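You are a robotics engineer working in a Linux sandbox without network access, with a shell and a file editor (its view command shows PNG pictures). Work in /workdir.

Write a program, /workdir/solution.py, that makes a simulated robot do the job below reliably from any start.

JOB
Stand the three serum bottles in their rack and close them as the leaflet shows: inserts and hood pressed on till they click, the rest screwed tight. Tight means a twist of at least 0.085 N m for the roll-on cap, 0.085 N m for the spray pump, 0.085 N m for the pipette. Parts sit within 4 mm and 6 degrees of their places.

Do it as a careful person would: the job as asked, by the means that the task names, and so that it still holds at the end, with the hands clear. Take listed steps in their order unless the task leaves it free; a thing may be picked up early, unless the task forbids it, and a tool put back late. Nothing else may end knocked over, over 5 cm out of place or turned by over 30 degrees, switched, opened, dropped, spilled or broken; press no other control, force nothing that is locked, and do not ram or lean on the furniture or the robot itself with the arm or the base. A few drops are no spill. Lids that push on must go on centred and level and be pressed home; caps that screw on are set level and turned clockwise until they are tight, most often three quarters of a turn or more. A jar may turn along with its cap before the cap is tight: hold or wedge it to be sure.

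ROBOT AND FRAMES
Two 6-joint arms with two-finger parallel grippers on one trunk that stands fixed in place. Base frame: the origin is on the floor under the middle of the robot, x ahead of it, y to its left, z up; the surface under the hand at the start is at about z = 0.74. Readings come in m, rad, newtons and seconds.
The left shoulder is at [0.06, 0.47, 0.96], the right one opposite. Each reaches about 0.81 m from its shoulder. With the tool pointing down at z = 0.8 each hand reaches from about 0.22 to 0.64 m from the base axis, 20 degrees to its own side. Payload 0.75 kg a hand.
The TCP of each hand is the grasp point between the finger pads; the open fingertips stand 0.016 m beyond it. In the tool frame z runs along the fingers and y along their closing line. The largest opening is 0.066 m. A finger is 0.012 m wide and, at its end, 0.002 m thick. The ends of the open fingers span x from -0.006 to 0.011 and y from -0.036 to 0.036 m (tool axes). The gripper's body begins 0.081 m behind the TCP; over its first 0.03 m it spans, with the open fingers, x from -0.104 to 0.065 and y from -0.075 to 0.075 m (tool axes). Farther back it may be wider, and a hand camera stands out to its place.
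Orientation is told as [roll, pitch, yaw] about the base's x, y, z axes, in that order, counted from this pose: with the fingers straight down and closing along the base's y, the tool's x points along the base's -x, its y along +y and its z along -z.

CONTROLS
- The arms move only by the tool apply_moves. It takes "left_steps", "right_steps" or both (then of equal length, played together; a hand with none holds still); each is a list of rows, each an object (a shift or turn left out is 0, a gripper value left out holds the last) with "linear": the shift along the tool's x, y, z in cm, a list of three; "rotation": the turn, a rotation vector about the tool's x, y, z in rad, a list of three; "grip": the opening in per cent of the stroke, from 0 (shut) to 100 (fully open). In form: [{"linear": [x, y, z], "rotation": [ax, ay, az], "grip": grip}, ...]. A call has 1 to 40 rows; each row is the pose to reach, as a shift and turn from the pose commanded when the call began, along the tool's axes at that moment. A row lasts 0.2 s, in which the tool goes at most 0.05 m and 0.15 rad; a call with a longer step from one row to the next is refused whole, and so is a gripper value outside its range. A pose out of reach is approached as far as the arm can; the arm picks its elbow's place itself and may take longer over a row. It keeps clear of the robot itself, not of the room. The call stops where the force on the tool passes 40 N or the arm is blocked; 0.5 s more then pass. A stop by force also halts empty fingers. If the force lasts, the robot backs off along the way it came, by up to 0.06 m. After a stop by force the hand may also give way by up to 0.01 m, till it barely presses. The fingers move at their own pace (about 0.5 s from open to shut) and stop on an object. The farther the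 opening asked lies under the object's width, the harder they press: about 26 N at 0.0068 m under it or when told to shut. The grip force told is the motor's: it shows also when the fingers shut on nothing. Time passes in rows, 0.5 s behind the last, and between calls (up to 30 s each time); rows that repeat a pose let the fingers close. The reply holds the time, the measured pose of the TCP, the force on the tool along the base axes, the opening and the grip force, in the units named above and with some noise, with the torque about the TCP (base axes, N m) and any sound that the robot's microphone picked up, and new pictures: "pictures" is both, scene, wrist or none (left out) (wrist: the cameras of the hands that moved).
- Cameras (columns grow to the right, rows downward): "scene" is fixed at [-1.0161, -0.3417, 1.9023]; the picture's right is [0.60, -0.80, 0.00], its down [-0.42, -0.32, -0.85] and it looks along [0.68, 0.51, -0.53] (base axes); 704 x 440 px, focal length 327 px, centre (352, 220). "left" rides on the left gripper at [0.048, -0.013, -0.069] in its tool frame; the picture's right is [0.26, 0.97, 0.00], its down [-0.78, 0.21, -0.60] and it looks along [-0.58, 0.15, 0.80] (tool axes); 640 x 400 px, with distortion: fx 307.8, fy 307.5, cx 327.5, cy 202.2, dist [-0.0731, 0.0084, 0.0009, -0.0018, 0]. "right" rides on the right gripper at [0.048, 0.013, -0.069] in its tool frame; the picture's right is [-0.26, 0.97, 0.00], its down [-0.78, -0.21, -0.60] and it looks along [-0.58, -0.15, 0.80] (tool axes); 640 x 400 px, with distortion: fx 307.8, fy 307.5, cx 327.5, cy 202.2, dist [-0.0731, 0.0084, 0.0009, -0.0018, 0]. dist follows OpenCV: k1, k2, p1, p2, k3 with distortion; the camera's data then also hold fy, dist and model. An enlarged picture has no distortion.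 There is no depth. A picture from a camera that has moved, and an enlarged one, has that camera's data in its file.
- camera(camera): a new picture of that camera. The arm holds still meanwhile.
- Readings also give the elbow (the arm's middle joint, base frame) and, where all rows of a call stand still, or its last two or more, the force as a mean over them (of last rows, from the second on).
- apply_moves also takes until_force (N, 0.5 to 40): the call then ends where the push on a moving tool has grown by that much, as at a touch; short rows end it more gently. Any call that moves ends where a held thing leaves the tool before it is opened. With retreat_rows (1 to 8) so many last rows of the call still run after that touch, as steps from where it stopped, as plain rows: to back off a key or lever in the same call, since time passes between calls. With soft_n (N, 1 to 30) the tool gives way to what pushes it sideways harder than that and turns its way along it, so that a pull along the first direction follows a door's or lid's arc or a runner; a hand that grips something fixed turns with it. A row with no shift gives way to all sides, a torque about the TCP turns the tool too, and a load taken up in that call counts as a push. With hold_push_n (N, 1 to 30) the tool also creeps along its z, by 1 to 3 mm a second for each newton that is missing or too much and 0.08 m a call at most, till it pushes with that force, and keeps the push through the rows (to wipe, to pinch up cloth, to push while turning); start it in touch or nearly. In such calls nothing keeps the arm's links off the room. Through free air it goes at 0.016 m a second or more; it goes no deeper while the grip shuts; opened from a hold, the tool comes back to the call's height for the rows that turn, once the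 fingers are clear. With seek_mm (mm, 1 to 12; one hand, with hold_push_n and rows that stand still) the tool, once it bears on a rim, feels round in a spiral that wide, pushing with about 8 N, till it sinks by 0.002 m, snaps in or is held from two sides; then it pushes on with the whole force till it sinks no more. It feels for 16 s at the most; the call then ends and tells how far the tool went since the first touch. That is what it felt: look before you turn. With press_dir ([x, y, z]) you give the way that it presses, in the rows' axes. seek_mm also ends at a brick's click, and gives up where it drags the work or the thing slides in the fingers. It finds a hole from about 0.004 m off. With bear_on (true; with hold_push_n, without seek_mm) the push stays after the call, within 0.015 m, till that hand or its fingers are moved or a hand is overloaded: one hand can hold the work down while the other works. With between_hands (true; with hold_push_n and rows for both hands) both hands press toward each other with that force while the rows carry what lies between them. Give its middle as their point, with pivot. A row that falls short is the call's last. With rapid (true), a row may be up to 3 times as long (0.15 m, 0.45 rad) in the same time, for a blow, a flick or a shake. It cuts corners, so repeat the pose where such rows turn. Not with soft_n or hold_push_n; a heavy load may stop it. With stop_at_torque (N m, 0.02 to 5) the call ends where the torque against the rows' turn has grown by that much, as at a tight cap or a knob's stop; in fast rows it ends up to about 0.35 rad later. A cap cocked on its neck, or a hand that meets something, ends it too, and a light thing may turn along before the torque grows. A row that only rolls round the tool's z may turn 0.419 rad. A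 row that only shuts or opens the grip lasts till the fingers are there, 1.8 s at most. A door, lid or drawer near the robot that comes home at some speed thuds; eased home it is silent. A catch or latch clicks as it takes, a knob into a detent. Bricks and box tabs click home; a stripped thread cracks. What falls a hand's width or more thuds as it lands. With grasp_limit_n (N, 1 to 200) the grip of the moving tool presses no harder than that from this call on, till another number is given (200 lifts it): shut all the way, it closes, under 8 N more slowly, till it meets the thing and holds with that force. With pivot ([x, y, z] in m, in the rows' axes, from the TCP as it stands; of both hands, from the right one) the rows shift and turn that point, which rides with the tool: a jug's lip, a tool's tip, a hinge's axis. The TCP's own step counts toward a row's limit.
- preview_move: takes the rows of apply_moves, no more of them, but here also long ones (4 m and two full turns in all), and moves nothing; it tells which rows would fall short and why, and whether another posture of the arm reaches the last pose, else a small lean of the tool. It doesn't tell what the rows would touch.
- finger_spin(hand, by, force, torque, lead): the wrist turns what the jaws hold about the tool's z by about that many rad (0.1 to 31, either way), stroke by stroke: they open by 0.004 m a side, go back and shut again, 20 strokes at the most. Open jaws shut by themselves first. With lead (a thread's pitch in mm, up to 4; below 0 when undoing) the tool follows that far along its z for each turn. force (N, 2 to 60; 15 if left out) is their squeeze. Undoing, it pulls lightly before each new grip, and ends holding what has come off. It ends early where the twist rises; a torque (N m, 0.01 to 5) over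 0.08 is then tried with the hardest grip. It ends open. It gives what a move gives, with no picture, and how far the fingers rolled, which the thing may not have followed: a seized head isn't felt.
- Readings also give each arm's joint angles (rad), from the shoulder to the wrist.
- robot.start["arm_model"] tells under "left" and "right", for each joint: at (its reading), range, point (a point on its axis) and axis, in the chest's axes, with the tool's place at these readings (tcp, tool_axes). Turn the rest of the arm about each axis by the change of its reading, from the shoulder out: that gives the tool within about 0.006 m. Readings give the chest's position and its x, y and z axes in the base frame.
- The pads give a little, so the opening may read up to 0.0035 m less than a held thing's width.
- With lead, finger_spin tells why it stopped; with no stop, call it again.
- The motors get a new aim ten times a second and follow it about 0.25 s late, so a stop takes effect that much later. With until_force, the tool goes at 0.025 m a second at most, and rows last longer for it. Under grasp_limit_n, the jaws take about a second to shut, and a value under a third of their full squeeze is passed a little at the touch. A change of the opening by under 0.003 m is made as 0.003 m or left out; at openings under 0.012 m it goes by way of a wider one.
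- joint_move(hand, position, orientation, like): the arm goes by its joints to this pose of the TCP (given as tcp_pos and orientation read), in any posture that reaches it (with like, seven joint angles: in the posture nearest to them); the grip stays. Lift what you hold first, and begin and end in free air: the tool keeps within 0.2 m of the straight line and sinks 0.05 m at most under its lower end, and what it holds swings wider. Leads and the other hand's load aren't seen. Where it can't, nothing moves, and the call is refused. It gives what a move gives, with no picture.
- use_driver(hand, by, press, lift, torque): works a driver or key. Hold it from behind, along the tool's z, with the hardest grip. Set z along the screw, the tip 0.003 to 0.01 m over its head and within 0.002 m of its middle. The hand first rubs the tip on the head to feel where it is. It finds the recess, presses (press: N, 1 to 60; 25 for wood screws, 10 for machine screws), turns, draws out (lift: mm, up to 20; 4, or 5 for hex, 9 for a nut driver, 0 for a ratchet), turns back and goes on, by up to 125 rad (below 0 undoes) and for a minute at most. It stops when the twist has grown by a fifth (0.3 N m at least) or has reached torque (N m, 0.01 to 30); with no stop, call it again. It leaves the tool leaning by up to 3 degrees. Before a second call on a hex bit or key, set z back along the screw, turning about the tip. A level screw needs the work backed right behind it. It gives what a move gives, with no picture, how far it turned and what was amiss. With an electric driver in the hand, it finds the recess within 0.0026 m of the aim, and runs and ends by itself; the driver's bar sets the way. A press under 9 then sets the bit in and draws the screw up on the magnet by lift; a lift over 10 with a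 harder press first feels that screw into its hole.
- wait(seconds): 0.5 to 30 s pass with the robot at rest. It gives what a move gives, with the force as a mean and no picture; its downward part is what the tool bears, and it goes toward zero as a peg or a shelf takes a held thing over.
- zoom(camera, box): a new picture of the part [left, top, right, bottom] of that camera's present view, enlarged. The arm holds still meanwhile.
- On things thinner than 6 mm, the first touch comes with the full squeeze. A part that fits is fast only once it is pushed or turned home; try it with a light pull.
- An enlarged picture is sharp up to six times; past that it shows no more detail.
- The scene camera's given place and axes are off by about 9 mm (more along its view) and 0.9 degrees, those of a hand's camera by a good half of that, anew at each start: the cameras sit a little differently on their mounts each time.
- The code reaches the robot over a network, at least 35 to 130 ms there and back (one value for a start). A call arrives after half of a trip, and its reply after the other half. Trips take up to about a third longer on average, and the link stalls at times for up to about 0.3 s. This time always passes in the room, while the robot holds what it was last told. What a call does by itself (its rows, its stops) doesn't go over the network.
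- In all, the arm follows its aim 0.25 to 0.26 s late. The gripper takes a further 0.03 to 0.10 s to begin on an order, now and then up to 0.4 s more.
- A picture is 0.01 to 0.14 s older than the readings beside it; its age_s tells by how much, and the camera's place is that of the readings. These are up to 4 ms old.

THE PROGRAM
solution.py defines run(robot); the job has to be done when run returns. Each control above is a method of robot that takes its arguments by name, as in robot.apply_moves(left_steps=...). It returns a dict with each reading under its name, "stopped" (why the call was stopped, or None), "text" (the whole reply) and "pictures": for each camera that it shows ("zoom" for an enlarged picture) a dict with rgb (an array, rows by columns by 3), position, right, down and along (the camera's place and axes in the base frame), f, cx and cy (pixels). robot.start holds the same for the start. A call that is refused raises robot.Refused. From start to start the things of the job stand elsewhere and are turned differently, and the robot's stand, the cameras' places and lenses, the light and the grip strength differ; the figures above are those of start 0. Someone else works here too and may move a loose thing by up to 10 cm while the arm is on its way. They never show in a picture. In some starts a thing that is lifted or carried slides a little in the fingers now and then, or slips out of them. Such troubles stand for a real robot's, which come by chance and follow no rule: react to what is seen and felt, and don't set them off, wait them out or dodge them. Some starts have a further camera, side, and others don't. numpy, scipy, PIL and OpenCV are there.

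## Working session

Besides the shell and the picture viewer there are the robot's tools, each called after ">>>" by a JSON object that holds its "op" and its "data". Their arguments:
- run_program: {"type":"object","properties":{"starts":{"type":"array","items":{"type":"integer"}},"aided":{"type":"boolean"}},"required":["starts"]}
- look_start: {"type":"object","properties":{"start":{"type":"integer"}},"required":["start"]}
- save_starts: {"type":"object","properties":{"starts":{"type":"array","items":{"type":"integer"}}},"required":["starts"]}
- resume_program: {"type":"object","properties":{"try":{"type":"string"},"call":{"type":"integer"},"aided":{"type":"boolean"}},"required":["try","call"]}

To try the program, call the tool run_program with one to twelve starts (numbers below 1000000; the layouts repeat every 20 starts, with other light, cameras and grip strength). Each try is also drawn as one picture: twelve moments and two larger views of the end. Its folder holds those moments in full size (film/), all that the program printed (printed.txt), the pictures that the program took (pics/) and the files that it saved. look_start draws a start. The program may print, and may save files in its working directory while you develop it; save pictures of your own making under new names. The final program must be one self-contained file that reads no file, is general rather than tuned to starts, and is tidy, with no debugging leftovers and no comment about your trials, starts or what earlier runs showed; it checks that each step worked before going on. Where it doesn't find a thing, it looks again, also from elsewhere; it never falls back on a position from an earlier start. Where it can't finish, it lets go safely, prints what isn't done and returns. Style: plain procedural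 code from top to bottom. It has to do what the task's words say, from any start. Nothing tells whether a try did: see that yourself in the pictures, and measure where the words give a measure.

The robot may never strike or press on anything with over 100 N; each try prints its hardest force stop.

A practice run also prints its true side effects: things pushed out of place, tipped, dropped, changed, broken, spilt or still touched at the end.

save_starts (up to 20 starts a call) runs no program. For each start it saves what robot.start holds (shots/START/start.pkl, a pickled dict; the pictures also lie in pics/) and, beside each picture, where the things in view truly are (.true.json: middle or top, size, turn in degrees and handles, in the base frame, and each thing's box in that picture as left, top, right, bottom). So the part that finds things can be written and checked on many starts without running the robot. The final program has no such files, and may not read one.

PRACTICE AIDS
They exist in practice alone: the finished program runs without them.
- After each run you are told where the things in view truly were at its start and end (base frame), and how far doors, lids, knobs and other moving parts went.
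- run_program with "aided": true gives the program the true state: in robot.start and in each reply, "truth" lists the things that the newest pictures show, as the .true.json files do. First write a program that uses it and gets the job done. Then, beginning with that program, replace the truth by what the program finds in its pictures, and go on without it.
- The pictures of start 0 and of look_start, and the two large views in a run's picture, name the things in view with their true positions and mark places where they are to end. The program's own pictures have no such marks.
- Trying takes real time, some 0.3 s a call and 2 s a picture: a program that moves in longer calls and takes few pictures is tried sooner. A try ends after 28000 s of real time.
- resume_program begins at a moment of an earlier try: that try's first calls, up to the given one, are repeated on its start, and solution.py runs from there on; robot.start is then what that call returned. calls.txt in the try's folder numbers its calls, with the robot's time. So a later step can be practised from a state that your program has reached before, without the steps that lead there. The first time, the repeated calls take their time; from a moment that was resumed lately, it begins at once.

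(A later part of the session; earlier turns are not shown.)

```bash
cd /workdir; cat src/a_core.py src/b_vision.py
```

```text
"""Stands three serum bottles in their rack and closes them as the leaflet shows.

The arms are first calibrated on the rack. Every thing is then found and
measured by fitting its model to the hand cameras' pictures, and every step is
checked by eye or by feel before the next one begins.
"""
from itertools import product

import cv2
import numpy as np
from scipy import ndimage
from scipy.optimize import least_squares
from scipy.spatial.transform import Rotation

MM = 0.001
UP = np.array([0.0, 0.0, 1.0])
HANDS = ('right', 'left')
SIDE = {'right': 1, 'left': -1}
TOOL_DOWN = np.diag([-1.0, 1.0, -1.0])
UPPER_ARM = np.array([0.06, 0.0, 0.3])
FOREARM = 0.3
WRIST_TO_TCP = 0.1997
STROKE = 0.066
JOINT_LOW = np.array([-3.0, -1.75, 0.3, -2.9, -1.75, -3.03])
JOINT_HIGH = np.array([3.0, 1.21, 2.9, 2.9, 2.12, 3.03])
STIFFNESS = np.array([43.0, 265.0, 227.0, 10.4, 37.0, 10.4])   # N m per rad

LINK = {}    # the robot, its latest readings and what it has heard
ARM = {}     # per hand: command, friction and calibration
WORLD = {}   # the table's height and the map of what stands on it
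THINGS = {}  # name -> pose (4 x 4) of the things that lie or stand somewhere


class Trouble(Exception):
    """A step has not gone as it should."""


# ---------------------------------------------------------------- geometry

def unit(v):
    return v / np.maximum(np.linalg.norm(v, axis=-1, keepdims=True), 1e-12)


def rot(vector):
    return cv2.Rodrigues(np.asarray(vector, float))[0]


def rotvec(matrix):
    return Rotation.from_matrix(matrix).as_rotvec()


def rot_y(a):
    c, s = np.cos(a), np.sin(a)
    return np.array([[c, 0, s], [0, 1, 0], [-s, 0, c]])


def rot_z(a):
    c, s = np.cos(a), np.sin(a)
    return np.array([[c, -s, 0], [s, c, 0], [0, 0, 1]])


def frame(turn=np.eye(3), place=(0, 0, 0)):
    pose = np.eye(4)
    pose[:3, :3], pose[:3, 3] = turn, place
    return pose


def inverse(pose):
    return frame(pose[:3, :3].T, -pose[:3, :3].T @ pose[:3, 3])


def carry(pose, points):
    return np.asarray(points) @ pose[:3, :3].T + pose[:3, 3]


def shifted(pose, shift):
    return frame(pose[:3, :3], pose[:3, 3] + shift)


def nudged(pose, step):
    """The pose after a shift and a turn about its own origin, both in the outer axes."""
    return frame(rot(step[3:]) @ pose[:3, :3], pose[:3, 3] + step[:3])


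def gap(goal, pose):
    """The step that takes pose to goal."""
    return np.r_[goal[:3, 3] - pose[:3, 3], rotvec(goal[:3, :3] @ pose[:3, :3].T)]


def angle(a, b):
    return np.arctan2(np.linalg.norm(np.cross(a, b)), np.dot(a, b))


def heading(vector):
    return np.arctan2(vector[1], vector[0])


def turn_onto(a, b):
    """The least turn that takes direction a to direction b."""
    return rot(unit(np.cross(a, b)) * angle(a, b))


# -------------------------------------------------------------- kinematics

def chain(hand, q):
    """The elbow, the wrist and the tool's pose at these joint angles."""
    waist = rot_z(q[0])
    fore = waist @ rot_y(q[1] + q[2])
    turn = fore @ rot_z(q[3]) @ rot_y(q[4]) @ rot_z(q[5])
    elbow = ARM[hand]['shoulder'] + waist @ rot_y(q[1]) @ UPPER_ARM
    wrist = elbow + fore[:, 2] * FOREARM
    return elbow, wrist, frame(turn, wrist + turn[:, 2] * WRIST_TO_TCP)


def forward(hand, q):
    return chain(hand, q)[2]


def jacobian(hand, q):
    elbow, wrist, tool = chain(hand, q)
    side = rot_z(q[0])[:, 1]
    fore = rot_z(q[0]) @ rot_y(q[1] + q[2]) @ rot_z(q[3])
    axes = np.array([UP, side, side, fore[:, 2], fore[:, 1], tool[:3, 2]])
    points = np.array([ARM[hand]['shoulder']] * 2 + [elbow] + [wrist] * 3)
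    return np.vstack([np.cross(axes, tool[:3, 3] - points).T, axes.T])


def postures(hand, pose):
    """Both wrist postures that give this tool pose, whatever the joints' ranges."""
    w = pose[:3, 3] - pose[:3, 2] * WRIST_TO_TCP - ARM[hand]['shoulder']
    upper, offset = np.linalg.norm(UPPER_ARM), np.arctan2(UPPER_ARM[0], UPPER_ARM[2])
    cosine = (w @ w - upper ** 2 - FOREARM ** 2) / (2 * upper * FOREARM)
    if abs(cosine) > 1:
        return []
    bend = np.arccos(cosine)
    lean = (np.arctan2(np.hypot(w[0], w[1]), w[2]) - offset
            - np.arctan2(FOREARM * np.sin(bend), upper + FOREARM * np.cos(bend)))
    m = (rot_z(heading(w)) @ rot_y(lean + bend + offset)).T @ pose[:3, :3]
    return [np.array([heading(w), lean, bend + offset, np.arctan2(s * m[1, 2], s * m[0, 2]),
                      s * np.arccos(np.clip(m[2, 2], -1, 1)), np.arctan2(s * m[2, 1], -s * m[2, 0])])
            for s in (1, -1)]


def in_range(q):
    return bool(np.all(q > JOINT_LOW) and np.all(q < JOINT_HIGH))


def solve(hand, pose, like):
    """The joint readings, nearest to like, at which the tool truly has this pose."""
    options = [q - ARM[hand]['offset'] for q in postures(hand, pose)]
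    return min(options, key=lambda q: np.abs(q - like).sum()) if options else None


def true_tool(hand, q=None):
    return forward(hand, (ARM[hand]['q'] if q is None else q) + ARM[hand]['offset'])


def true_camera(hand, q=None):
    return true_tool(hand, q) @ ARM[hand]['mount']


def drawn_mount(hand):
    """The hand camera's pose in the tool frame, as the robot's data sheet gives it."""
    s = SIDE[hand]
    u, _, v = np.linalg.svd([[-0.256 * s, -0.7758, -0.5767], [0.9667, -0.2054 * s, -0.1527 * s],
                             [0.0, -0.5966, 0.8025]])
    return frame(u @ v, (0.048, 0.0128 * s, -0.0695))


# ---------------------------------------------------------------- the robot

def take_readings(reply):
    LINK['reply'] = reply
    for hand in HANDS:
        arm, s = ARM[hand], SIDE[hand]
        q = np.array(reply[hand + '_joint angles'])[[0, 1, 3, 4, 5, 6]] * [s, 1, 1, s, 1, s]
        turn = Rotation.from_euler('xyz', reply[hand + '_orientation']).as_matrix() @ TOOL_DOWN
        weights = np.array([1, 1, 1, 0.2, 0.2, 0.2]) / 0.0001
        jac = jacobian(hand, q) * weights[:, None]
        miss = gap(frame(turn, reply[hand + '_tcp_pos']), forward(hand, q)) * weights
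        arm['q'] = q + np.linalg.solve(jac.T @ jac + np.eye(6) / 0.001 ** 2, jac.T @ miss)
        arm['width'] = reply[hand + '_grip_width']
        arm['force'] = np.array(reply.get(hand + '_mean force', reply[hand + '_ft_force']))  # debug


def call(name, **arguments):
    try:
        reply = getattr(LINK['robot'], name)(**arguments)
    except LINK['robot'].Refused as refusal:
        raise Trouble('the robot refused %s: %s' % (name, refusal))
    if 'right_tcp_pos' in reply:
        take_readings(reply)
    LINK['heard'] += ' ' + str(reply.get('heard') or '')
    return reply


def connect(robot):
    for store in (LINK, ARM, WORLD, THINGS):
        store.clear()
    LINK.update(robot=robot, heard='')
    WORLD.update(table=0.74, placed=[], screwed=set(), last_seen={}, chance=np.random.default_rng(1),
                 heights=np.full(MAP_SIZE[::-1], 0.24, np.float32),
                 empty=np.zeros((len(MAP_LEVELS), *MAP_SIZE[::-1]), np.uint8))
    for hand in HANDS:
        shoulder = np.add(robot.start['chest position'], robot.start['arm_model'][hand]['point'][1])
        ARM[hand] = dict(shoulder=shoulder, offset=np.zeros(6), mount=drawn_mount(hand), command=None,
                         sag=np.array([0, -12, -8, 0, 0, 0]) * 0.001,
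                         drag=np.array([3, 13, 7, 2.5, 2.5, 3]) * 0.001,
                         doubt=np.tile(np.diag([0.006, 0.002]) ** 2, (6, 1, 1)),
                         finger_margin=0.1, held=None)
    take_readings(robot.start)


def anchor(hand):
    """Makes the arm's command known again, by ordering the pose that it stands in."""
    arm, s = ARM[hand], SIDE[hand]
    q = arm['q'] + arm['sag']
    pose = forward(hand, q)
    like = np.insert(q * [s, 1, 1, s, 1, s], 2, 0)
    call('joint_move', hand=hand, position=pose[:3, 3].tolist(), like=like.tolist(),
         orientation=Rotation.from_matrix(pose[:3, :3] @ TOOL_DOWN).as_euler('xyz').tolist())
    arm['command'] = q


def play(hand, commands, opening=None, **options):
    """Sends joint commands as rows, and returns the last reply."""
    arm, short = ARM[hand], []
    for a, b in zip([arm['command']] + commands, commands):
        step = gap(forward(hand, b), forward(hand, a))
        count = 1 + int(max(np.linalg.norm(step[:3]) / 0.042, np.linalg.norm(step[3:]) / 0.135))
        short += [a + (b - a) * k / count for k in range(1, count + 1)]
    for first in range(0, len(short), 40):
        batch = short[first:first + 40]
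        back = inverse(forward(hand, arm['command']))
        steps = [back @ forward(hand, q) for q in batch]
        rows = [{'linear': (s[:3, 3] * 100).tolist(), 'rotation': rotvec(s[:3, :3]).tolist()} for s in steps]
        if opening is not None:
            rows[0]['grip'] = float(np.clip(opening / STROKE * 100, 0, 100))
        reply = call('apply_moves', **{hand + '_steps': rows}, **options)
        arm['command'] = arm['q'].copy() if reply['stopped'] else batch[-1]
        if arm['held'] and arm['width'] < arm['held_width'] - 5 * MM:
            name, arm['held'] = arm['held'], None
            WORLD['last_seen'][name] = true_tool(hand)[:2, 3]
            raise Trouble('the %s has slipped out of the fingers' % name)
        if reply['stopped']:
            note('stopped', reply['stopped'])
            break
        if 'out of reach' in reply['text']:
            anchor(hand)
            raise Trouble('the %s arm could not go where it was sent' % hand)
    return reply


def learn_friction(hand, goal, way, moved):
    """Updates how far each joint sags and trails, from where it has come to rest."""
    arm = ARM[hand]
    for j in range(6):
        doubt = arm['doubt'][j]
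        doubt[0, 0] += (0.02 * np.abs(moved[1:5]).max()) ** 2 + 0.0007 ** 2
        if abs(way[j]) > 0.9:
            h = np.array([1, way[j]])
            gain = doubt @ h / (h @ doubt @ h + 0.003 ** 2)
            miss = np.clip(goal[j] - arm['q'][j], -0.02, 0.02)
            arm['sag'][j] = np.clip(arm['sag'][j] + gain[0] * miss, -0.045, 0.03)
            arm['drag'][j] = np.clip(arm['drag'][j] + gain[1] * miss, 0.001, 0.025)
            arm['doubt'][j] = doubt - np.outer(gain, h @ doubt)


def follow(hand, path, push=None, aside=0, **options):
    """Moves along joint readings, leading each joint by its sag and its friction.

    With push the tool is in touch, and the joints are led further to bear down with that force.
    aside is a further force, as a vector.
    """
    arm = ARM[hand]
    begin, way, commands = arm['q'], np.zeros(6), []
    lead = arm['sag'] + (aside - UP * (push or 0)) @ jacobian(hand, begin)[:3] / STIFFNESS
    for before, q in zip([begin] + list(path), path):
        way = np.clip(way + (q - before) / 0.0015, -1, 1)
        commands.append(q + lead + arm['drag'] * way)
    reply = play(hand, commands + [commands[-1], path[-1] + lead], **options)
    if push is None and not reply['stopped']:
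        learn_friction(hand, path[-1], way, path[-1] - begin)
    return reply


def joint_path(hand, start, goal, pace=1.0):
    """A straight way in the joints that begins and ends gently."""
    count = 1
    while True:
        shares = (1 - np.cos(np.linspace(0, np.pi, count + 1))) / 2
        path = [start + (goal - start) * u for u in shares]
        poses = [forward(hand, q) for q in path]
        steps = np.array([gap(b, a) for a, b in zip(poses, poses[1:])])
        excess = max(np.linalg.norm(steps[:, :3], axis=1).max() / 0.03,
                     np.linalg.norm(steps[:, 3:], axis=1).max() / 0.11) / pace
        if excess <= 1:
            return path[1:]
        count = max(count + 1, int(count * excess))


def line_path(hand, start, goal, step=0.008):
    """A straight way of the tool from these joint readings to a true pose, or None."""
    pose = true_tool(hand, start)
    whole = gap(goal, pose)
    count = int(max(np.linalg.norm(whole[:3]) / step, np.linalg.norm(whole[3:]) / 0.06)) + 1
    path = [start]
    for k in range(1, count + 1):
        q = solve(hand, nudged(pose, whole * k / count), path[-1])
        if q is None or np.abs(q - path[-1]).max() > 0.3:
            return None
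        path.append(q)
    return path[1:]


def set_fingers(hand, opening, **options):
    return play(hand, [ARM[hand]['command']] * 3, opening, **options)


# ------------------------------------------------------------------ shapes

def loft(rings, bore=(), creases=(), glass=0, stretch=0):
    """A solid given by rings (height, half width[, corner radius]) in mm, from the bottom up.

    bore lists further circles (height, radius, facing) that show from above or below, and creases
    the rings whose whole edge shows. Up to the height glass it is clear; stretch lengthens it along x.
    """
    rings = np.array([(r[0], r[1], r[-1]) for r in rings], float) * MM
    around = (np.arange(48) + 0.5) * 2 * np.pi / 48
    spokes = np.c_[np.cos(around), np.sin(around)]
    mesh = np.array([np.c_[spokes * corner + np.sign(spokes) * (half - corner + np.array([stretch * MM, 0])),
                           np.full(48, z)] for z, half, corner in rings])
    after = np.roll(mesh, -1, axis=1)
    normals = unit(np.cross(after[1:] - mesh[:-1], mesh[1:] - after[:-1]))
    return dict(rings=rings, mesh=mesh, normals=normals, creases=creases, glass=glass * MM, stretch=stretch * MM,
                height=rings[-1, 0], radius=rings[:, 1].max(), middle=UP * (rings[-1, 0] + glass * MM) / 2,
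                bore=np.array(bore, float).reshape(-1, 3) * [MM, MM, 1])


def depth_in(shape, points):
    """How far these points, given in the shape's frame, lie inside it."""
    z, half, corner = shape['rings'].T
    z = z + np.arange(len(z)) * 1e-9
    half, corner = np.interp(points[..., 2], z, half), np.interp(points[..., 2], z, corner)
    a, b = np.abs(points[..., 0]) - half - shape['stretch'] + corner, np.abs(points[..., 1]) - half + corner
    sideways = corner - np.hypot(np.maximum(a, 0), np.maximum(b, 0)) - np.minimum(np.maximum(a, b), 0)
    return np.minimum(sideways, np.minimum(points[..., 2] - z[0], z[-1] - points[..., 2]))


def hidden_by(shape, eye, points):
    """Which points the shape hides from the eye; all in the shape's frame."""
    along = np.r_[0.4, 0.8, 1.4, 2.2, np.arange(3, 30, 1.5), np.arange(30, 110, 3)] * MM
    rays = points[:, None] + unit(eye - points)[:, None] * along[:, None]
    return (depth_in(shape, rays) > 0.15 * MM).any(axis=1)


def shape_edges(shape, eye):
    """Points on the edges that show from the eye, and the edges' directions there."""
    mesh = shape['mesh']
    after = np.roll(mesh, -1, axis=1)
    facing = np.sum(shape['normals'] * (eye - mesh[:-1]), axis=2) > 0
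    before = np.roll(facing, 1, axis=1)
    upright = facing != before
    starts, ends = [mesh[:-1][upright]], [mesh[1:][upright]]
    below = np.vstack([np.full(mesh.shape[1], eye[2] < 0), facing])
    above = np.vstack([facing, np.full(mesh.shape[1], eye[2] > shape['height'])])
    level = (above != below) | np.isin(np.arange(len(mesh)), shape['creases'])[:, None] & above
< truncated lines 368-462 >
...lope[:, :-2], slope[:, 1:-1], slope[:, 2:]
    places = steps[3:-3] + np.clip(0.25 * (a - c) / np.minimum(a - 2 * b + c, -1e-6), -0.5, 0.5)
    return steps[3:-3], strengths * (b >= a) * (b >= c), places


def nearest_edges(steps, strengths, places):
    """How far along each normal the nearest clear edge lies, and how strong it is."""
    best = (np.minimum(strengths, 0.25) * np.exp(-(steps / steps[-1]) ** 2)).argmax(axis=1)
    return places[np.arange(len(best)), best], strengths[np.arange(len(best)), best]


def pixel_rates(picture, points, normals):
    """How fast each edge moves along its normal as its point moves in the camera's frame."""
    across = normals * picture['lens'][[0, 1], [0, 1]] / points[:, 2:]
    return np.c_[across, -np.sum(across * points[:, :2], axis=1) / points[:, 2]]


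# Sections of a finger: z, lowest x, highest x and thickness, in the tool frame.
FINGER = np.array([(-81, -20, 20, 22), (-60, -29, 28, 22), (-45, -24, 29, 22), (-35, -20.5, 20, 21),
                   (-12, -12, 14.2, 14.7), (16, -2.2, 8.6, 2.3)]) * MM
FINGER_LINES = np.array([[(-2.14, 0.09, 14), (-16.28, 4.06, -25)], [(0.5, -0.04, 16), (7.5, -0.04, 15.94)],
                         [(8.71, 2.82, 14), (13.94, 14.15, -12)]]) * MM


def finger_corners(width, side):
    return np.array([[(x, side * (width / 2 + y), z) for x in (low, high) for y in (0, thick)]
                     for z, low, high, thick in FINGER])


def finger_mask(picture):
    """Per pixel: 0 clear of the fingers, 1 near their outline, 2 well inside it."""
    arm = ARM[picture['hand']]
    if picture.get('finger_margin') != arm['finger_margin']:
        mask = np.zeros(picture['image'].shape[:2], np.uint8)
        for side in (-1, 1):
            pixels = project(picture, carry(inverse(arm['mount']), finger_corners(picture['width'], side)[1:]))
            for pair in zip(pixels, pixels[1:]):
                cv2.fillConvexPoly(mask, cv2.convexHull(np.clip(np.vstack(pair), -2e4, 2e4).astype(np.int32)), 1)
        margin = arm['finger_margin'] * picture['lens'][0, 0]
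        outside, inside = (cv2.distanceTransform(m, cv2.DIST_L2, 3) for m in (1 - mask, mask))
        picture.update(fingers=(outside < margin).astype(np.uint8) + (inside > margin), finger_margin=arm['finger_margin'])
    return picture['fingers']


def behind_finger(picture, points):
    """Which points, given in the camera's frame, a finger hides."""
    shares = np.linspace(0.02, 0.105, 44)[:, None] / np.linalg.norm(points, axis=1)
    rays = carry(ARM[picture['hand']]['mount'], points * np.minimum(shares, 1)[..., None])
    low, high, thick = (np.interp(rays[..., 2], FINGER[:, 0], FINGER[:, k]) for k in (1, 2, 3))
    across = np.abs(rays[..., 1]) - picture['width'] / 2
    return ((rays[..., 2] < FINGER[-1, 0]) & (rays[..., 0] > low) & (rays[..., 0] < high)
            & (across > 0.8 * MM) & (across < thick)).any(axis=0)


def in_view(picture, points, pixels):
    """Which points, given in the camera's frame, show clear of the fingers and the border."""
    height, width = picture['image'].shape[:2]
    inside = (points[:, 2] > 0.02) & (pixels > 6).all(axis=1) & (pixels < (width - 7, height - 7)).all(axis=1)
    cover = value_at(finger_mask(picture), pixels)
    near = (np.linalg.norm(points, axis=1) < 0.105) & (cover == 2)
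    if near.any():
        near[near] = ~behind_finger(picture, points[near])
    return inside & ((cover == 0) | near)


def value_at(image, pixels):
    index = np.clip(pixels + 0.5, 0, np.array(image.shape[1::-1]) - 1).astype(int)
    return image[index[..., 1], index[..., 0]]


def finger_edges(width):
    shares = np.linspace(0, 1, 14)[:, None]
    points, runs = [], []
    for side in (-1, 1):
        for a, b in FINGER_LINES:
            points.append((a + (b - a) * shares + [0, width / 2, 0]) * [1, side, 1])
            runs.append(np.tile(unit(b - a) * [1, side, 1], (len(shares), 1)))
    return np.vstack(points), np.vstack(runs)


# ----------------------------------------------------------------- colours

TABLE, PALE, BLACK, YELLOW, PINK, BROWN, BLUE, OTHER, UNSEEN = range(9)
# log(red / green) and log(blue / green), counted from the table's own colour
HUES = [(TABLE, 0.02, 0.01), (TABLE, -0.05, -0.04), (PALE, 0.18, 0.15), (PALE, 0.2, 0.04), (PALE, 0.08, 0.22),
        (YELLOW, 0.24, -0.36), (YELLOW, 0.3, -0.65), (YELLOW, 0.4, -1.1), (PINK, 0.4, 0.22), (PINK, 0.7, 0.3),
        (BROWN, 0.38, -0.1), (BROWN, 0.62, -0.28), (BLUE, -0.2, 0.36), (BLUE, -0.6, 0.6), (OTHER, -0.26, -0.42),
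        (OTHER, 0.05, -0.3)]


def tints(picture):
    logs = np.log(picture['image'] / np.float32(16) + 6)
    return np.dstack([logs[..., 0] - logs[..., 1], logs[..., 2] - logs[..., 1], logs[..., 1]])


def learn_table_colour(hand, pictures):
    """Takes the commonest colour below the hand for the table's."""
    xs, ys = np.meshgrid(np.arange(0.3, 0.58, 0.004), np.arange(-0.5, 0.2, 0.004))
    places = np.c_[xs.ravel(), ys.ravel(), np.full(xs.size, WORLD['table'])]
    found = []
    for picture in pictures:
        points = carry(inverse(camera_of(picture)), places)
        pixels = project(picture, points)
        found.append(value_at(tints(picture), pixels)[in_view(picture, points, pixels)])
    found = np.vstack(found)
    colour = np.median(found, axis=0)
    for _ in range(5):
        distance = np.linalg.norm((found - colour) * [1, 1, 0.2], axis=1)
        colour = np.median(found[distance <= np.percentile(distance, 50)], axis=0)
    ARM[hand]['table_colour'] = colour.astype(np.float32)


def colours(picture):
    """The colour class of each pixel."""
    if 'colours' not in picture:
        tint = tints(picture) - ARM[picture['hand']]['table_colour']
        some = tint[::6, ::6][(finger_mask(picture)[::6, ::6] == 0) & (tint[::6, ::6, 2] > -0.8)]
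        cast = np.zeros(3, np.float32)
        for radius in (0.13, 0.1, 0.07, 0.05):
            alike = some[np.linalg.norm((some - cast)[:, :2], axis=1) < radius]
            cast = np.median(alike, axis=0) if len(alike) > 200 else cast
        tint -= cast
        distances = [(tint[..., 0] - u) ** 2 + (tint[..., 1] - v) ** 2 for _, u, v in HUES]
        labels = np.array([hue[0] for hue in HUES], np.uint8)[np.argmin(distances, axis=0)]
        labels[(tint[..., 2] < -0.85) & (labels == PALE) | (tint[..., 2] < -1.3) & (labels == TABLE)] = BLACK
        picture['colours'] = labels
    labels = picture['colours'].copy()
    labels[finger_mask(picture) > 0] = UNSEEN
    return labels


def camera_of(picture):
    return true_camera(picture['hand'], picture['q'])


def from_above(picture, image, corner, step, size, outside):
    """The image as it falls on a level plane: rows run along y and columns along x from a corner."""
    to_camera = inverse(camera_of(picture))
    mapping = picture['lens'] @ np.c_[to_camera[:3, :2] * step, carry(to_camera, corner)]
    view = cv2.warpPerspective(image, mapping, size, flags=cv2.INTER_NEAREST | cv2.WARP_INVERSE_MAP,
                               borderValue=outside)
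    view[mapping[2, 0] * np.arange(size[0]) + mapping[2, 1] * np.arange(size[1])[:, None] + mapping[2, 2] < 0.02] = outside
    return view


# ------------------------------------------------------------ fitting models

def compare_edges(picture, camera, pose, points, runs, reach, screens):
    """Compares a model's edges with a picture; screens are the (shape, pose) of things in the way.

    Gives the points that show, how their pixels move as they move, and the edges found near them.
    """
    to_camera = inverse(camera) @ pose
    seen = carry(to_camera, points)
    pixels, normals = edge_normals(picture, seen, runs @ to_camera[:3, :3].T)
    shows = in_view(picture, seen, pixels) if len(points) else np.zeros(0, bool)
    for shape, place in screens:
        if shows.any():
            back = inverse(place)
            shows[shows] = ~screened(shape, carry(back, camera[:3, 3]), carry(back @ pose, points[shows]))
    if shows.sum() < 5:
        return None
    rates = pixel_rates(picture, seen[shows], normals[shows]) @ to_camera[:3, :3]
    return points[shows], rates, edges_along(picture, pixels[shows], normals[shows], reach)


def screened(shape, eye, points):
    """Which points a shape that stands apart hides from the eye; all in the shape's frame."""
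    middle = UP * shape['height'] / 2
    radius = np.linalg.norm([shape['radius'] + shape['stretch'], shape['radius'], middle[2]])
    ways, lengths = unit(points - eye), np.linalg.norm(points - eye, axis=1)
    along = ways @ (middle - eye)
    hit = np.linalg.norm(eye + ways * along[:, None] - middle, axis=1) < radius
    along = np.minimum(along[hit, None] + np.arange(-radius, radius, 3 * MM), lengths[hit, None] - 2 * MM)
    hit[hit] = (depth_in(shape, eye + ways[hit, None] * along[..., None]) > -0.7 * MM).any(axis=1)
    return hit


def boldest_step(sightings, doubts, state):
    """The step, out of many tried, that lays the model on the strongest edges."""
    rates, merits = [], []
    for rate, (steps, strengths, _), _ in sightings:
        merit = ndimage.maximum_filter1d(np.minimum(strengths, 0.12), 1 + 2 * (len(steps) // 24), axis=1)
        merit = cv2.resize(ndimage.gaussian_filter1d(merit, len(steps) / 30, axis=1), (41, len(merit)))
        merits.append(np.pad(merit - merit.mean(axis=1, keepdims=True), ((0, 0), (1, 1)))[::2])
        rates.append(rate[::2, :6] / steps[-1] * 20)
    rates, merits = np.vstack(rates), np.vstack(merits)
    size = np.minimum(doubts[:6], 12 / (np.sqrt(np.mean(rates ** 2, axis=0)) + 1e-9))
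    best = np.zeros(6)
    for share in (1, 0.4, 0.15):
        trials = best + np.r_[np.zeros((1, 6)), WORLD['chance'].normal(size=(500, 6))] * size * share
        scores = merits[np.arange(len(merits)), np.clip(trials @ rates.T + 21.5, 0, 42).astype(int)].mean(axis=1)
        best = trials[np.argmax(scores - 0.0005 * np.sum(((state[:6] + trials) / doubts[:6]) ** 2, axis=1))]
    return np.r_[best, np.zeros(len(state) - 6)]


def closest_step(sightings, doubts, state):
    """The step that lays the model on its nearest edges."""
    rates, misses, weights = [], [], []
    for rate, edges, scale in sightings:
        miss, strength = nearest_edges(*edges)
        noise = max(0.35 * edges[0][-1] - 0.2, 0.15 * MM * scale)
        rates.append(rate / noise)
        misses.append(miss / noise)
        weights.append(np.clip((strength - 0.012) / 0.05, 0, 1) * min(0.5, 60 / len(miss)))
    rates, misses, weights = np.vstack(rates), np.concatenate(misses), np.concatenate(weights)
    step = np.zeros(len(state))
    for _ in range(6):
        trust = weights / (1 + ((misses - rates @ step) / 2) ** 2) ** 2
        step = np.linalg.solve(rates.T @ (rates * trust[:, None]) + np.diag(doubts ** -2),
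                               rates.T @ (trust * misses) - state / doubts ** 2)
    return step


def fit_pose(views, edges_of, pose, spread, centre, bold=(), close=(2, 1.4, 1, 0.7, 0.6), slack=0.5, screens=()):
    """Fits a model's pose to the edges in these (picture, camera pose) views.

    spread tells how far the pose may be off along and about its own axes through centre. bold and
    close tell how far the edges are sought in each round, and slack how far a camera may be off (mm).
    Gives the pose and the share of its edges that were met.
    """
    doubts = np.r_[spread, np.full(3 * len(views), slack * MM)] + 1e-7
    state = np.zeros(len(doubts))
    for reach, stepper in [(r, boldest_step) for r in bold] + [(r, closest_step) for r in close]:
        sightings = []
        for k, (picture, camera) in enumerate(views):
            own = slice(6 + 3 * k, 9 + 3 * k)
            camera = shifted(camera, -pose[:3, :3] @ state[own])
            eye = carry(inverse(pose), camera[:3, 3])
            scale = picture['lens'][0, 0] / np.linalg.norm(eye - centre)
            found = compare_edges(picture, camera, pose, *edges_of(eye), np.clip(reach * MM * scale, 2, 60), screens)
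            if found:
                points, rate, edges = found
                rates = np.zeros((len(points), len(state)))
                rates[:, :3], rates[:, 3:6], rates[:, own] = rate, np.cross(points - centre, rate), rate
                sightings.append((rates, edges, scale))
        if not sightings:
            return pose, 0.0
        step = stepper(sightings, doubts, state)
        state += step
        pose = pose @ frame(rot(step[3:6]), step[:3] + centre - rot(step[3:6]) @ centre)
    met = [(strength > 0.025) & (np.abs(miss) < max(0.8, 0.45 * MM * scale))
           for _, edges, scale in sightings for miss, strength in [nearest_edges(*edges)]]
    return pose, sum(m.sum() for m in met) / max(sum(len(m) for m in met), 30)


def rack_edges(eye):
    return RACK_EDGES[:, :3], RACK_EDGES[:, 3:]


def rack_pattern(turn, step):
    """Weights for the pale plate and its three stripes, as seen from above."""
    span = np.arange(-0.12, 0.1201, step)
    xs, ys = np.meshgrid(span, span)
    x, y = xs * np.cos(turn) + ys * np.sin(turn), ys * np.cos(turn) - xs * np.sin(turn)
    beyond = np.maximum(np.abs(x) - RACK_LENGTH / 2, np.abs(y) - RACK_WIDTH / 2)
    stripes = [(np.abs(x - at) < 0.021) & (np.abs(y - STRIPE_Y) < 0.005) for at in POCKET_X.values()]
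    pockets = np.any([(np.abs(x - at) < 0.016) & (np.abs(y) < 0.016) for at in POCKET_X.values()], axis=0)
    plate, rim = (beyond < 0) & ~np.any(stripes, axis=0) & ~pockets, (beyond > 0.003) & (beyond < 0.018)
    return [(plate / plate.sum() - 0.8 * rim / rim.sum()).astype(np.float32)] + [
        (0.3 * stripe / stripe.sum()).astype(np.float32) for stripe in stripes]


def spot_rack(picture, near=None):
    """The rack's pose as this one picture shows it, and the share of its edges that were met."""
    step, top = 0.003, WORLD['table'] + RACK_HEIGHT
    if near is None:
        corner, size, turns = np.array([0.15, -0.65, top]), (220, 330), np.radians(np.arange(0, 360, 6))
    else:
        corner, size = np.array([near[0, 3] - 0.2, near[1, 3] - 0.2, top]), (134, 134)
        turns = heading(near[:3, 0]) + np.radians(np.arange(-15, 16, 3))
    view = from_above(picture, colours(picture), corner, step, size, UNSEEN)
    layers = [(view == colour).astype(np.float32) for colour in (PALE, YELLOW, PINK, BROWN)]
    best = (0, None)
    for turn in turns:
        score = sum(cv2.filter2D(layer, -1, weights, borderType=cv2.BORDER_CONSTANT)
                    for layer, weights in zip(layers, rack_pattern(turn, step)))
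        row, column = np.unravel_index(score.argmax(), score.shape)
        if score[row, column] > best[0]:
            best = score[row, column], frame(rot_z(turn), corner + [column * step, row * step, -RACK_HEIGHT])
    if best[0] < 0.5:
        return None, 0
    return fit_pose([(picture, camera_of(picture))], rack_edges, best[1], [0.02, 0.02, 0.03, 0.15, 0.15, 0.1],
                    UP * RACK_HEIGHT, close=(8, 6, 5, 4, 3, 2, 1.5, 1, 1), slack=0)
```

```bash
cd /workdir; sed -n 48,150p src/b_vision.py; cat src/c_motion.py
```

```text
    below = np.vstack([np.full(mesh.shape[1], eye[2] < 0), facing])
    above = np.vstack([facing, np.full(mesh.shape[1], eye[2] > shape['height'])])
    level = (above != below) | np.isin(np.arange(len(mesh)), shape['creases'])[:, None] & above
    starts.append(mesh[level])
    ends.append(after[level])
    around = np.linspace(0, 2 * np.pi, 49)
    for z, radius, way in shape['bore']:
        if way * unit(eye - z * UP)[2] > 0.25:
            circle = np.c_[radius * np.cos(around), radius * np.sin(around), np.full(49, z)]
            starts.append(circle[:-1])
            ends.append(circle[1:])
    starts, ends = np.vstack(starts), np.vstack(ends)
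    counts = np.diff(np.floor(np.cumsum(np.linalg.norm(ends - starts, axis=1)) / (1.1 * MM)).astype(int), prepend=0)
    index = np.repeat(np.arange(len(starts)), counts)
    share = (np.arange(len(index)) - np.repeat(np.cumsum(counts) - counts, counts) + 0.5) / counts[index]
    points = starts[index] + (ends - starts)[index] * share[:, None]
    seen = ~hidden_by(shape, eye, points) & (points[:, 2] >= shape['glass'])
    return points[seen], unit(ends - starts)[index][seen]


def rectangle(x, y, length, width, spacing):
    corners = np.array([[-1, -1], [1, -1], [1, 1], [-1, 1], [-1, -1]]) * [length / 2, width / 2] + [x, y]
    rows = []
    for a, b in zip(corners, corners[1:]):
        for u in np.linspace(0.12, 0.88, max(2, int(np.linalg.norm(b - a) / spacing))):
            rows.append([*(a + (b - a) * u), RACK_HEIGHT, *unit(b - a), 0])
    return np.array(rows)


RACK_LENGTH, RACK_WIDTH, RACK_HEIGHT = 0.19, 0.076, 0.034
POCKET_WIDTH, POCKET_FLOOR, STRIPE_Y = 0.0332, 0.012, -0.029
POCKET_X = {'lemon': -0.06, 'rose': 0.0, 'turmeric': 0.06}
RACK_EDGES = np.vstack([rectangle(0, 0, RACK_LENGTH, RACK_WIDTH, 0.004)]
                       + [rectangle(x, 0, POCKET_WIDTH, POCKET_WIDTH, 0.003) for x in POCKET_X.values()]
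                       + [rectangle(x, STRIPE_Y, 0.046, 0.008, 0.004) for x in POCKET_X.values()])

BOTTLE = loft([(0, 14.2, 1.8), (0.6, 15.4, 3), (2.2, 16, 3.6), (52.8, 16, 3.6), (54.05, 15.67, 3.27), (54.97, 14.75, 2.35),
               (55.3, 13.5, 1.1), (55.3, 9.12), (71.4, 9.12), (72, 8.5)], bore=[(72, 6.2, 1)])
SHAPES = {
    'rack': loft([(0, 38, 0), (34, 38, 0)], stretch=57),
    'lemon': BOTTLE, 'rose': BOTTLE, 'turmeric': BOTTLE,
    'neck': loft([(0, 21), (55.3, 21), (55.3, 9.12), (71.4, 9.12), (72, 8.5)], bore=[(72, 6.2, 1)], glass=56),
    'roller': loft([(0, 5.3), (0.8, 5.95), (8, 5.95), (8, 8.65), (16, 8.65), (19, 6.3), (19, 4.6), (21, 3.6),
                    (22.4, 2.1), (23, 0.3)], creases=(3,)),
    'wiper': loft([(0, 5.3), (0.8, 5.95), (9, 5.95), (9, 8.85), (13, 8.85)], bore=[(13, 6, 1), (0, 3.8, -1)],
                  creases=(4,)),
    'cap': loft([(0, 12.5), (33, 12.5), (34, 11.5)], bore=[(0, 10.2, -1)]),
    'pump': loft([(0, 1.8), (45.5, 1.8), (45.5, 12.55), (63.3, 12.55), (63.9, 12), (63.9, 9.1), (70.7, 9.1),
                  (70.7, 6.9), (84.7, 6.9), (85.5, 6.1)], creases=(2,)),
    'hood': loft([(0, 11.6), (25.3, 11.6), (26.3, 10.6)], bore=[(0, 9.4, -1)], creases=(2,)),
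    'pipette': loft([(0, 1.3), (8, 2.8), (46.7, 2.8), (46.7, 12.45), (67.7, 12.45), (68.4, 11.8), (68.4, 5.9),
                     (74.4, 5.9), (78.8, 7.3), (88.6, 7.3), (92.4, 5), (94.1, 1.5)], glass=46.6),
}
BOTTLES = ('lemon', 'rose', 'turmeric')


# ---------------------------------------------------------------- pictures

def develop(hand, raw):
    """A smoothed picture without distortion, with what is needed to measure in it."""
    lens = np.array([[raw['f'], 0, raw['cx']], [0, raw.get('fy', raw['f']), raw['cy']], [0, 0, 1.0]])
    image = np.ascontiguousarray(raw['rgb']).astype(np.uint16) * 16
    if raw.get('dist') is not None:
        image = cv2.undistort(image, lens, np.array(raw['dist'], float))
    return dict(hand=hand, image=cv2.GaussianBlur(image, (0, 0), 0.8), lens=lens, q=ARM[hand]['q'].copy(),
                width=ARM[hand]['width'])


def project(picture, points):
    """Pixels of points that are given in the camera's frame."""
    lens = picture['lens']
    return points[..., :2] / np.maximum(points[..., 2:], 1e-3) * lens[[0, 1], [0, 1]] + lens[:2, 2]


def sample(image, pixels, outside=0):
    """The image's values at an array (a, b, 2) of pixels."""
    pixels = pixels.astype(np.float32)
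    return cv2.remap(image, pixels[..., 0], pixels[..., 1], cv2.INTER_LINEAR,
                     borderMode=cv2.BORDER_CONSTANT, borderValue=(outside,) * 4)


def edge_normals(picture, points, runs):
    pixels = project(picture, points)
    along = unit(project(picture, points + runs * 1e-4) - pixels)
    return pixels, np.c_[-along[:, 1], along[:, 0]]


def edges_along(picture, pixels, normals, reach):
    """Steps along the normals, and at each the strength of an edge there and its exact place."""
    steps = np.arange(-np.ceil(reach) - 1.5, np.ceil(reach) + 1.6, 0.5)
    along = np.c_[-normals[:, 1], normals[:, 0]]
    profiles = sum(sample(picture['image'], (pixels + k * along)[:, None] + steps[:, None] * normals[:, None])
                   for k in (-1.5, 0, 1.5)) / 48
    slope = np.linalg.norm(profiles[:, 4:] - profiles[:, :-4], axis=2)
    change = np.log(profiles[:, 4:] + 12) - np.log(profiles[:, :-4] + 12)
    light = change.mean(axis=2)
    strengths = np.hypot(light, 2 * np.linalg.norm(change - light[..., None], axis=2))[:, 1:-1] / 2
    a, b, c = slope[:, :-2], slope[:, 1:-1], slope[:, 2:]
    places = steps[3:-3] + np.clip(0.25 * (a - c) / np.minimum(a - 2 * b + c, -1e-6), -0.5, 0.5)
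    return steps[3:-3], strengths * (b >= a) * (b >= c), places


def nearest_edges(steps, strengths, places):


# -------------------------------------------------------- what is in the way

MAP_CORNER, MAP_STEP, MAP_SIZE = np.array([0.0, -0.9]), 0.003, (330, 600)
MAP_LEVELS = np.arange(0.004, 0.3, 0.008)
MAP_CELLS = np.dstack(np.meshgrid(np.arange(MAP_SIZE[0]), np.arange(MAP_SIZE[1]))) * MAP_STEP + MAP_CORNER


def disc(radius):
    size = 2 * int(round(radius / MAP_STEP)) + 1
    return cv2.getStructuringElement(cv2.MORPH_ELLIPSE, (size, size))


def carve(picture):
    """Marks as empty all the space through which this picture shows bare table."""
    labels = colours(picture)
    light = cv2.GaussianBlur(tints(picture)[..., 2], (0, 0), 1.0)
    slope = np.hypot(*np.gradient(light))
    table = (labels == TABLE) & (slope < 0.012 + 2.5 * np.median(slope[labels == TABLE][::7]))
    table = cv2.morphologyEx(table.astype(np.uint8), cv2.MORPH_OPEN, cv2.getStructuringElement(cv2.MORPH_ELLIPSE, (9, 9)))
    _, patches, sizes, _ = cv2.connectedComponentsWithStats(table)
    table = cv2.erode(table * (sizes[patches, cv2.CC_STAT_AREA] > 1500), np.ones((3, 3), np.uint8))
    for empty, level in zip(WORLD['empty'], MAP_LEVELS):
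        empty |= from_above(picture, table, np.r_[MAP_CORNER, WORLD['table'] + level], MAP_STEP, MAP_SIZE, 0)


def carved_heights():
    """How high things may stand at each cell; what hides the table's far side is taken to lean back."""
    empty = WORLD['empty']
    clear = np.minimum.reduce([empty[k:len(empty) - 3 + k] for k in range(4)]) > 0
    heights = np.where(clear.any(axis=0), MAP_LEVELS[clear.argmax(axis=0)], MAP_LEVELS[-1])
    heights[heights == MAP_LEVELS[0]] = 0
    heights = cv2.morphologyEx(heights, cv2.MORPH_OPEN, np.ones((3, 3), np.uint8))
    bare = cv2.morphologyEx(empty[0], cv2.MORPH_OPEN, disc(0.006))
    _, patches, sizes, _ = cv2.connectedComponentsWithStats(bare)
    bare = (bare > 0) & (sizes[patches, cv2.CC_STAT_AREA] > 1000)
    table = cv2.fillConvexPoly(np.zeros_like(empty[0]), cv2.convexHull(cv2.findNonZero(bare.astype(np.uint8))), 1)
    WORLD['top'] = cv2.erode(table, disc(0.003))
    columns = np.arange(MAP_SIZE[0])
    begun = np.maximum.accumulate(WORLD['top'], axis=1) > 0
    last_bare = np.maximum.accumulate(np.where(bare | ~begun, columns, 0), axis=1)
    leaning = np.where(begun, np.maximum(0.065, 0.015 + 1.7 * MAP_STEP * (columns - last_bare)), 0)
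    beside = cv2.dilate(table.max(axis=1, keepdims=True), np.ones((41, 1), np.uint8)) == 0
    at_robot = MAP_CELLS[..., 0] < 0.169
    return np.where(beside | at_robot, MAP_LEVELS[-1], np.minimum(heights, leaning)).astype(np.float32)


def solid_points(shape, spacing=2.5 * MM):
    """Points all over a thing's surface, in its own frame."""
    mesh = shape['mesh']
    mesh = np.concatenate([mesh[:1] * [0, 0, 1], mesh, mesh[-1:] * [0, 0, 1]])
    rings = np.array([a + (b - a) * u for a, b in zip(mesh, mesh[1:])
                      for u in np.linspace(0, 1, 2 + int(np.linalg.norm(b - a, axis=1).max() / spacing))])
    sides = np.roll(rings, 1, axis=1) - rings
    shares = np.linspace(0, 1, 2 + int(np.linalg.norm(sides, axis=2).max() / spacing))
    points = (rings + sides * shares[:, None, None, None]).reshape(-1, 3)
    return points[np.unique(np.round(points / spacing), axis=0, return_index=True)[1]]


SOLIDS = {name: solid_points(shape) for name, shape in SHAPES.items()}


def cells_of(points):
    index = np.clip((points[..., :2] - MAP_CORNER) / MAP_STEP + 0.5, 0, np.array(MAP_SIZE) - 1).astype(int)
    return index[..., 1], index[..., 0]


def heights_of(names):
    heights = np.zeros(MAP_SIZE[::-1], np.float32)
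    for name in names:
        points = carry(THINGS[name], SOLIDS[name])
        np.maximum.at(heights, cells_of(points), points[:, 2] - WORLD['table'])
    return cv2.morphologyEx(heights, cv2.MORPH_CLOSE, np.ones((3, 3), np.uint8))


def obstacles(leave_out=(), margin=0.003):
    """Height maps, grown by the margin for the fingers and by more for the gripper's body."""
    heights = np.maximum(WORLD['heights'], heights_of(name for name in THINGS if name not in leave_out))
    heights = np.where(heights > 0, heights + margin, 0).astype(np.float32)
    return cv2.dilate(heights, disc(margin)), cv2.dilate(heights, disc(margin + 0.006)) + 0.002


def body_points():
    """Points on the gripper's rail, its cameras and the wrist, in the tool frame."""
    outlines = [(75, [(-17, -76), (17, -76), (17, -98), (-17, -98)]),
                (24, [(17, -84), (44, -80), (56, -69), (67, -80), (54, -92), (17, -132), (-76, -138), (-106, -121),
                      (-101, -95), (-60, -108), (-37, -86)]),
                (40, [(-40, -132), (40, -132), (40, -225), (-40, -225)])]
    points = []
    for half, outline in outlines:
        for a, b in zip(np.array(outline), np.roll(outline, 1, axis=0)):
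            points += [(x, y, z) for x, z in np.linspace(a, b, 1 + int(np.linalg.norm(b - a) / 15), endpoint=False)
                       for y in np.linspace(-half, half, 2 + half // 8)]
    return np.array(points) * MM


BODY = body_points()


def finger_points(width):
    points = []
    for z in np.r_[16:-20:-4, -20:-82:-7] * MM:
        low, high, thick = (np.interp(z, FINGER[:, 0], FINGER[:, k]) for k in (1, 2, 3))
        points += [(x, side * (width / 2 + y), z) for side in (-1, 1)
                   for x in np.linspace(low, high, 5) for y in (0, thick / 2, thick)]
    return np.array(points)


def headroom(poses, maps, fingers, body=BODY):
    """How far the gripper stays above the maps at each tool pose; below zero it touches."""
    poses = np.asarray(poses)
    rooms = []
    for heights, points in zip(maps, (fingers, body)):
        placed = points @ poses[:, :3, :3].transpose(0, 2, 1) + poses[:, None, :3, 3]
        rooms.append((placed[..., 2] - WORLD['table'] - heights[cells_of(placed)]).min(axis=1))
    return np.minimum(*rooms)


def hand_points(hand):
    """The fingers and what they hold, in the tool frame."""
    arm = ARM[hand]
    points = finger_points(arm['width'])
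    return np.vstack([points, carry(arm['grip'], SOLIDS[arm['held']][::3])]) if arm['held'] else points


# ------------------------------------------------------------ getting about

CRUISE = 0.08   # the height at which the hand crosses the table, in case a thing has been moved


def comfortable(hand, q, spare=0.0):
    """Whether the joints are in range, the elbow and the wrist well bent, and the trunk well clear."""
    if q is None or not in_range(q) or q[2] < 0.5 + spare or not 0.28 + spare / 2 < q[4] < JOINT_HIGH[4] - spare / 2:
        return False
    wrist = chain(hand, q)[1]
    return wrist[0] > 0.15 and np.hypot(*wrist[:2]) > 0.24 + 0.2 * spare


def reach(hand, pose, spare=0.0):
    """The joint readings for this true tool pose, with the wrist bent down, or None."""
    options = postures(hand, pose)
    q = options[0] - ARM[hand]['offset'] if options else None
    return q if comfortable(hand, q, spare) else None


def raised(hand, q, height):
    """Joint readings that bring the tool up by this much, drawing it in as far as need be, else by the shoulder alone."""
    pose = true_tool(hand, q)
    inward = unit((ARM[hand]['shoulder'] - chain(hand, q)[1]) * [1, 1, 0])
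    for draw in (0, 0.02, 0.05, 0.1):
        higher = reach(hand, shifted(pose, UP * height + inward * draw))
        if higher is not None:
            return higher
    higher = q - [0, height / np.linalg.norm((pose[:3, 3] - ARM[hand]['shoulder'])[:2]), 0, 0, 0, 0]
    return higher if in_range(higher) else None


def travel(hand, goal, margin=0.012, pace=1.0):
    """Takes the arm to these joint readings by the lowest way that is clear."""
    if goal is None:
        raise Trouble('the %s arm cannot reach there' % hand)
    start, points = ARM[hand]['q'], hand_points(hand)
    wide, tight = obstacles(margin=margin), obstacles(margin=0)
    rises = sorted(((a, b) for a in (0, 0.03, 0.07, 0.12, 0.2) for b in (0, 0.03, 0.07, 0.12, 0.2)), key=sum)
    best = (np.inf, None)
    for first, last in rises:
        stops = [start] + [raised(hand, q, rise) for q, rise in ((start, first), (goal, last)) if rise] + [goal]
        if any(q is None for q in stops):
            continue
        poses = np.array([true_tool(hand, a + (b - a) * u) for a, b in zip(stops, stops[1:])
                          for u in np.linspace(0, 1, 4 + int(np.abs(b - a).max() / 0.025))])
        moves = [np.linalg.norm(poses[:, :3, 3] - end[:3, 3], axis=1)
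                 + 0.1 * np.linalg.norm(poses[:, :3, :3] - end[:3, :3], axis=(1, 2)) for end in poses[[0, -1]]]
        away = np.minimum(*moves)
        room = headroom(poses, tight, points)
        wanted = np.minimum(min(room[0], room[-1]) + 0.3 * away - 0.002, margin)
        lack = max((wanted - room).max(), -headroom(poses, wide, points)[away > 0.05].min(initial=1))
        between = np.minimum(*(np.linalg.norm(poses[:, :2, 3] - end[:2, 3], axis=1) for end in poses[[0, -1]])) > 0.04
        if (poses[between, 2, :3] @ points.T + poses[between, 2, 3:]).min(initial=9) < WORLD['table'] + CRUISE:
            lack = max(lack, 0.001)
        best = min(best, (lack, stops), key=lambda option: option[0])
        if lack <= 0:
            break
    if best[0] > 0.006:
        raise Trouble('there is no clear way for the %s arm' % hand)
    path = [q for a, b in zip(best[1], best[1][1:]) for q in joint_path(hand, a, b, pace)]
    reply = follow(hand, path)
    if reply['stopped']:
        raise Trouble('the %s arm was stopped on its way: %s' % (hand, reply['stopped']))


def parked(hand):
    return postures(hand, frame(TOOL_DOWN, ARM[hand]['shoulder'] + [0.27, 0.04 * SIDE[hand], 0.13]))[0]


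def take_turn(hand):
    """Parks the other arm, so that this one has the table to itself."""
    other = HANDS[1 - HANDS.index(hand)]
    if np.abs(ARM[other]['q'] - parked(other)).max() > 0.1:
        travel(other, parked(other))


def look(hand):
    reply = play(hand, [ARM[hand]['command']], pictures='wrist')
    return develop(hand, reply['pictures'][hand])


def viewpoints(hand, target, distances, margin, lean=0.7, count=500):
    """Clear joint readings from which the hand's camera sees the target above its fingers."""
    chance, mount = WORLD['chance'], ARM[hand]['mount']
    outward = heading(target - ARM[hand]['shoulder'])
    found = []
    for _ in range(count):
        way = chance.uniform(0, 2 * np.pi)
        tilt = lean * np.sqrt(chance.uniform()) * np.array([np.cos(way), np.sin(way), 0])
        turn = rot(tilt) @ rot_z(outward + chance.uniform(-2.4, 2.4)) @ TOOL_DOWN
        ray = unit(np.array([0.06 * -SIDE[hand], -0.3, 1]))
        place = target - turn @ carry(mount, ray * chance.uniform(*distances))
        q = reach(hand, frame(turn, place), 0.1)
        if q is not None and abs(q[3]) < 1.3 and (turn @ mount[:3, :3] @ ray)[2] < -np.cos(lean + 0.1):
            found.append(q)
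    if not found:
        return []
    rooms = headroom([true_tool(hand, q) for q in found], obstacles(margin=margin), hand_points(hand))
    return [q for q, room in zip(found, rooms) if room > margin]


def most_varied(hand, options, count, features):
    """So many of these joint readings, as unlike as can be, in a short order to visit them."""
    if not options:
        return []
    features = np.array([features(q) for q in options])
    chosen = [int(np.argmin([np.abs(q - ARM[hand]['q']).sum() for q in options]))]
    while len(chosen) < min(count, len(options)):
        chosen.append(int(np.linalg.norm(features[:, None] - features[chosen], axis=2).min(axis=1).argmax()))
    left, tour = [options[k] for k in chosen], [ARM[hand]['q']]
    while left:
        tour.append(left.pop(int(np.argmin([np.abs(q - tour[-1]).sum() for q in left]))))
    return tour[1:]


def pictures_of(hand, target, distances, count, margin=0.015, lean=0.7):
    """Pictures of a place from several sides."""
    options = viewpoints(hand, target, distances, margin, lean)
    pictures = []
    for q in most_varied(hand, options, count, lambda q: unit(true_camera(hand, q)[:3, 3] - target)):
        travel(hand, q)
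        pictures.append(look(hand))
    return pictures


def enlarge(picture, place, radius):
    """An enlarged picture of a place that this picture, the hand's latest, shows."""
    point = carry(inverse(camera_of(picture)), place)
    size = np.array(picture['image'].shape[1::-1])
    half = np.clip(radius * picture['lens'][0, 0] / point[2] / size[1], 1 / 10, 1 / 2) * size
    middle = np.clip(project(picture, point), half, size - half)
    reply = call('zoom', camera=picture['hand'], box=[int(v) for v in (*(middle - half), *(middle + half))])
    return develop(picture['hand'], reply['pictures']['zoom'])
```

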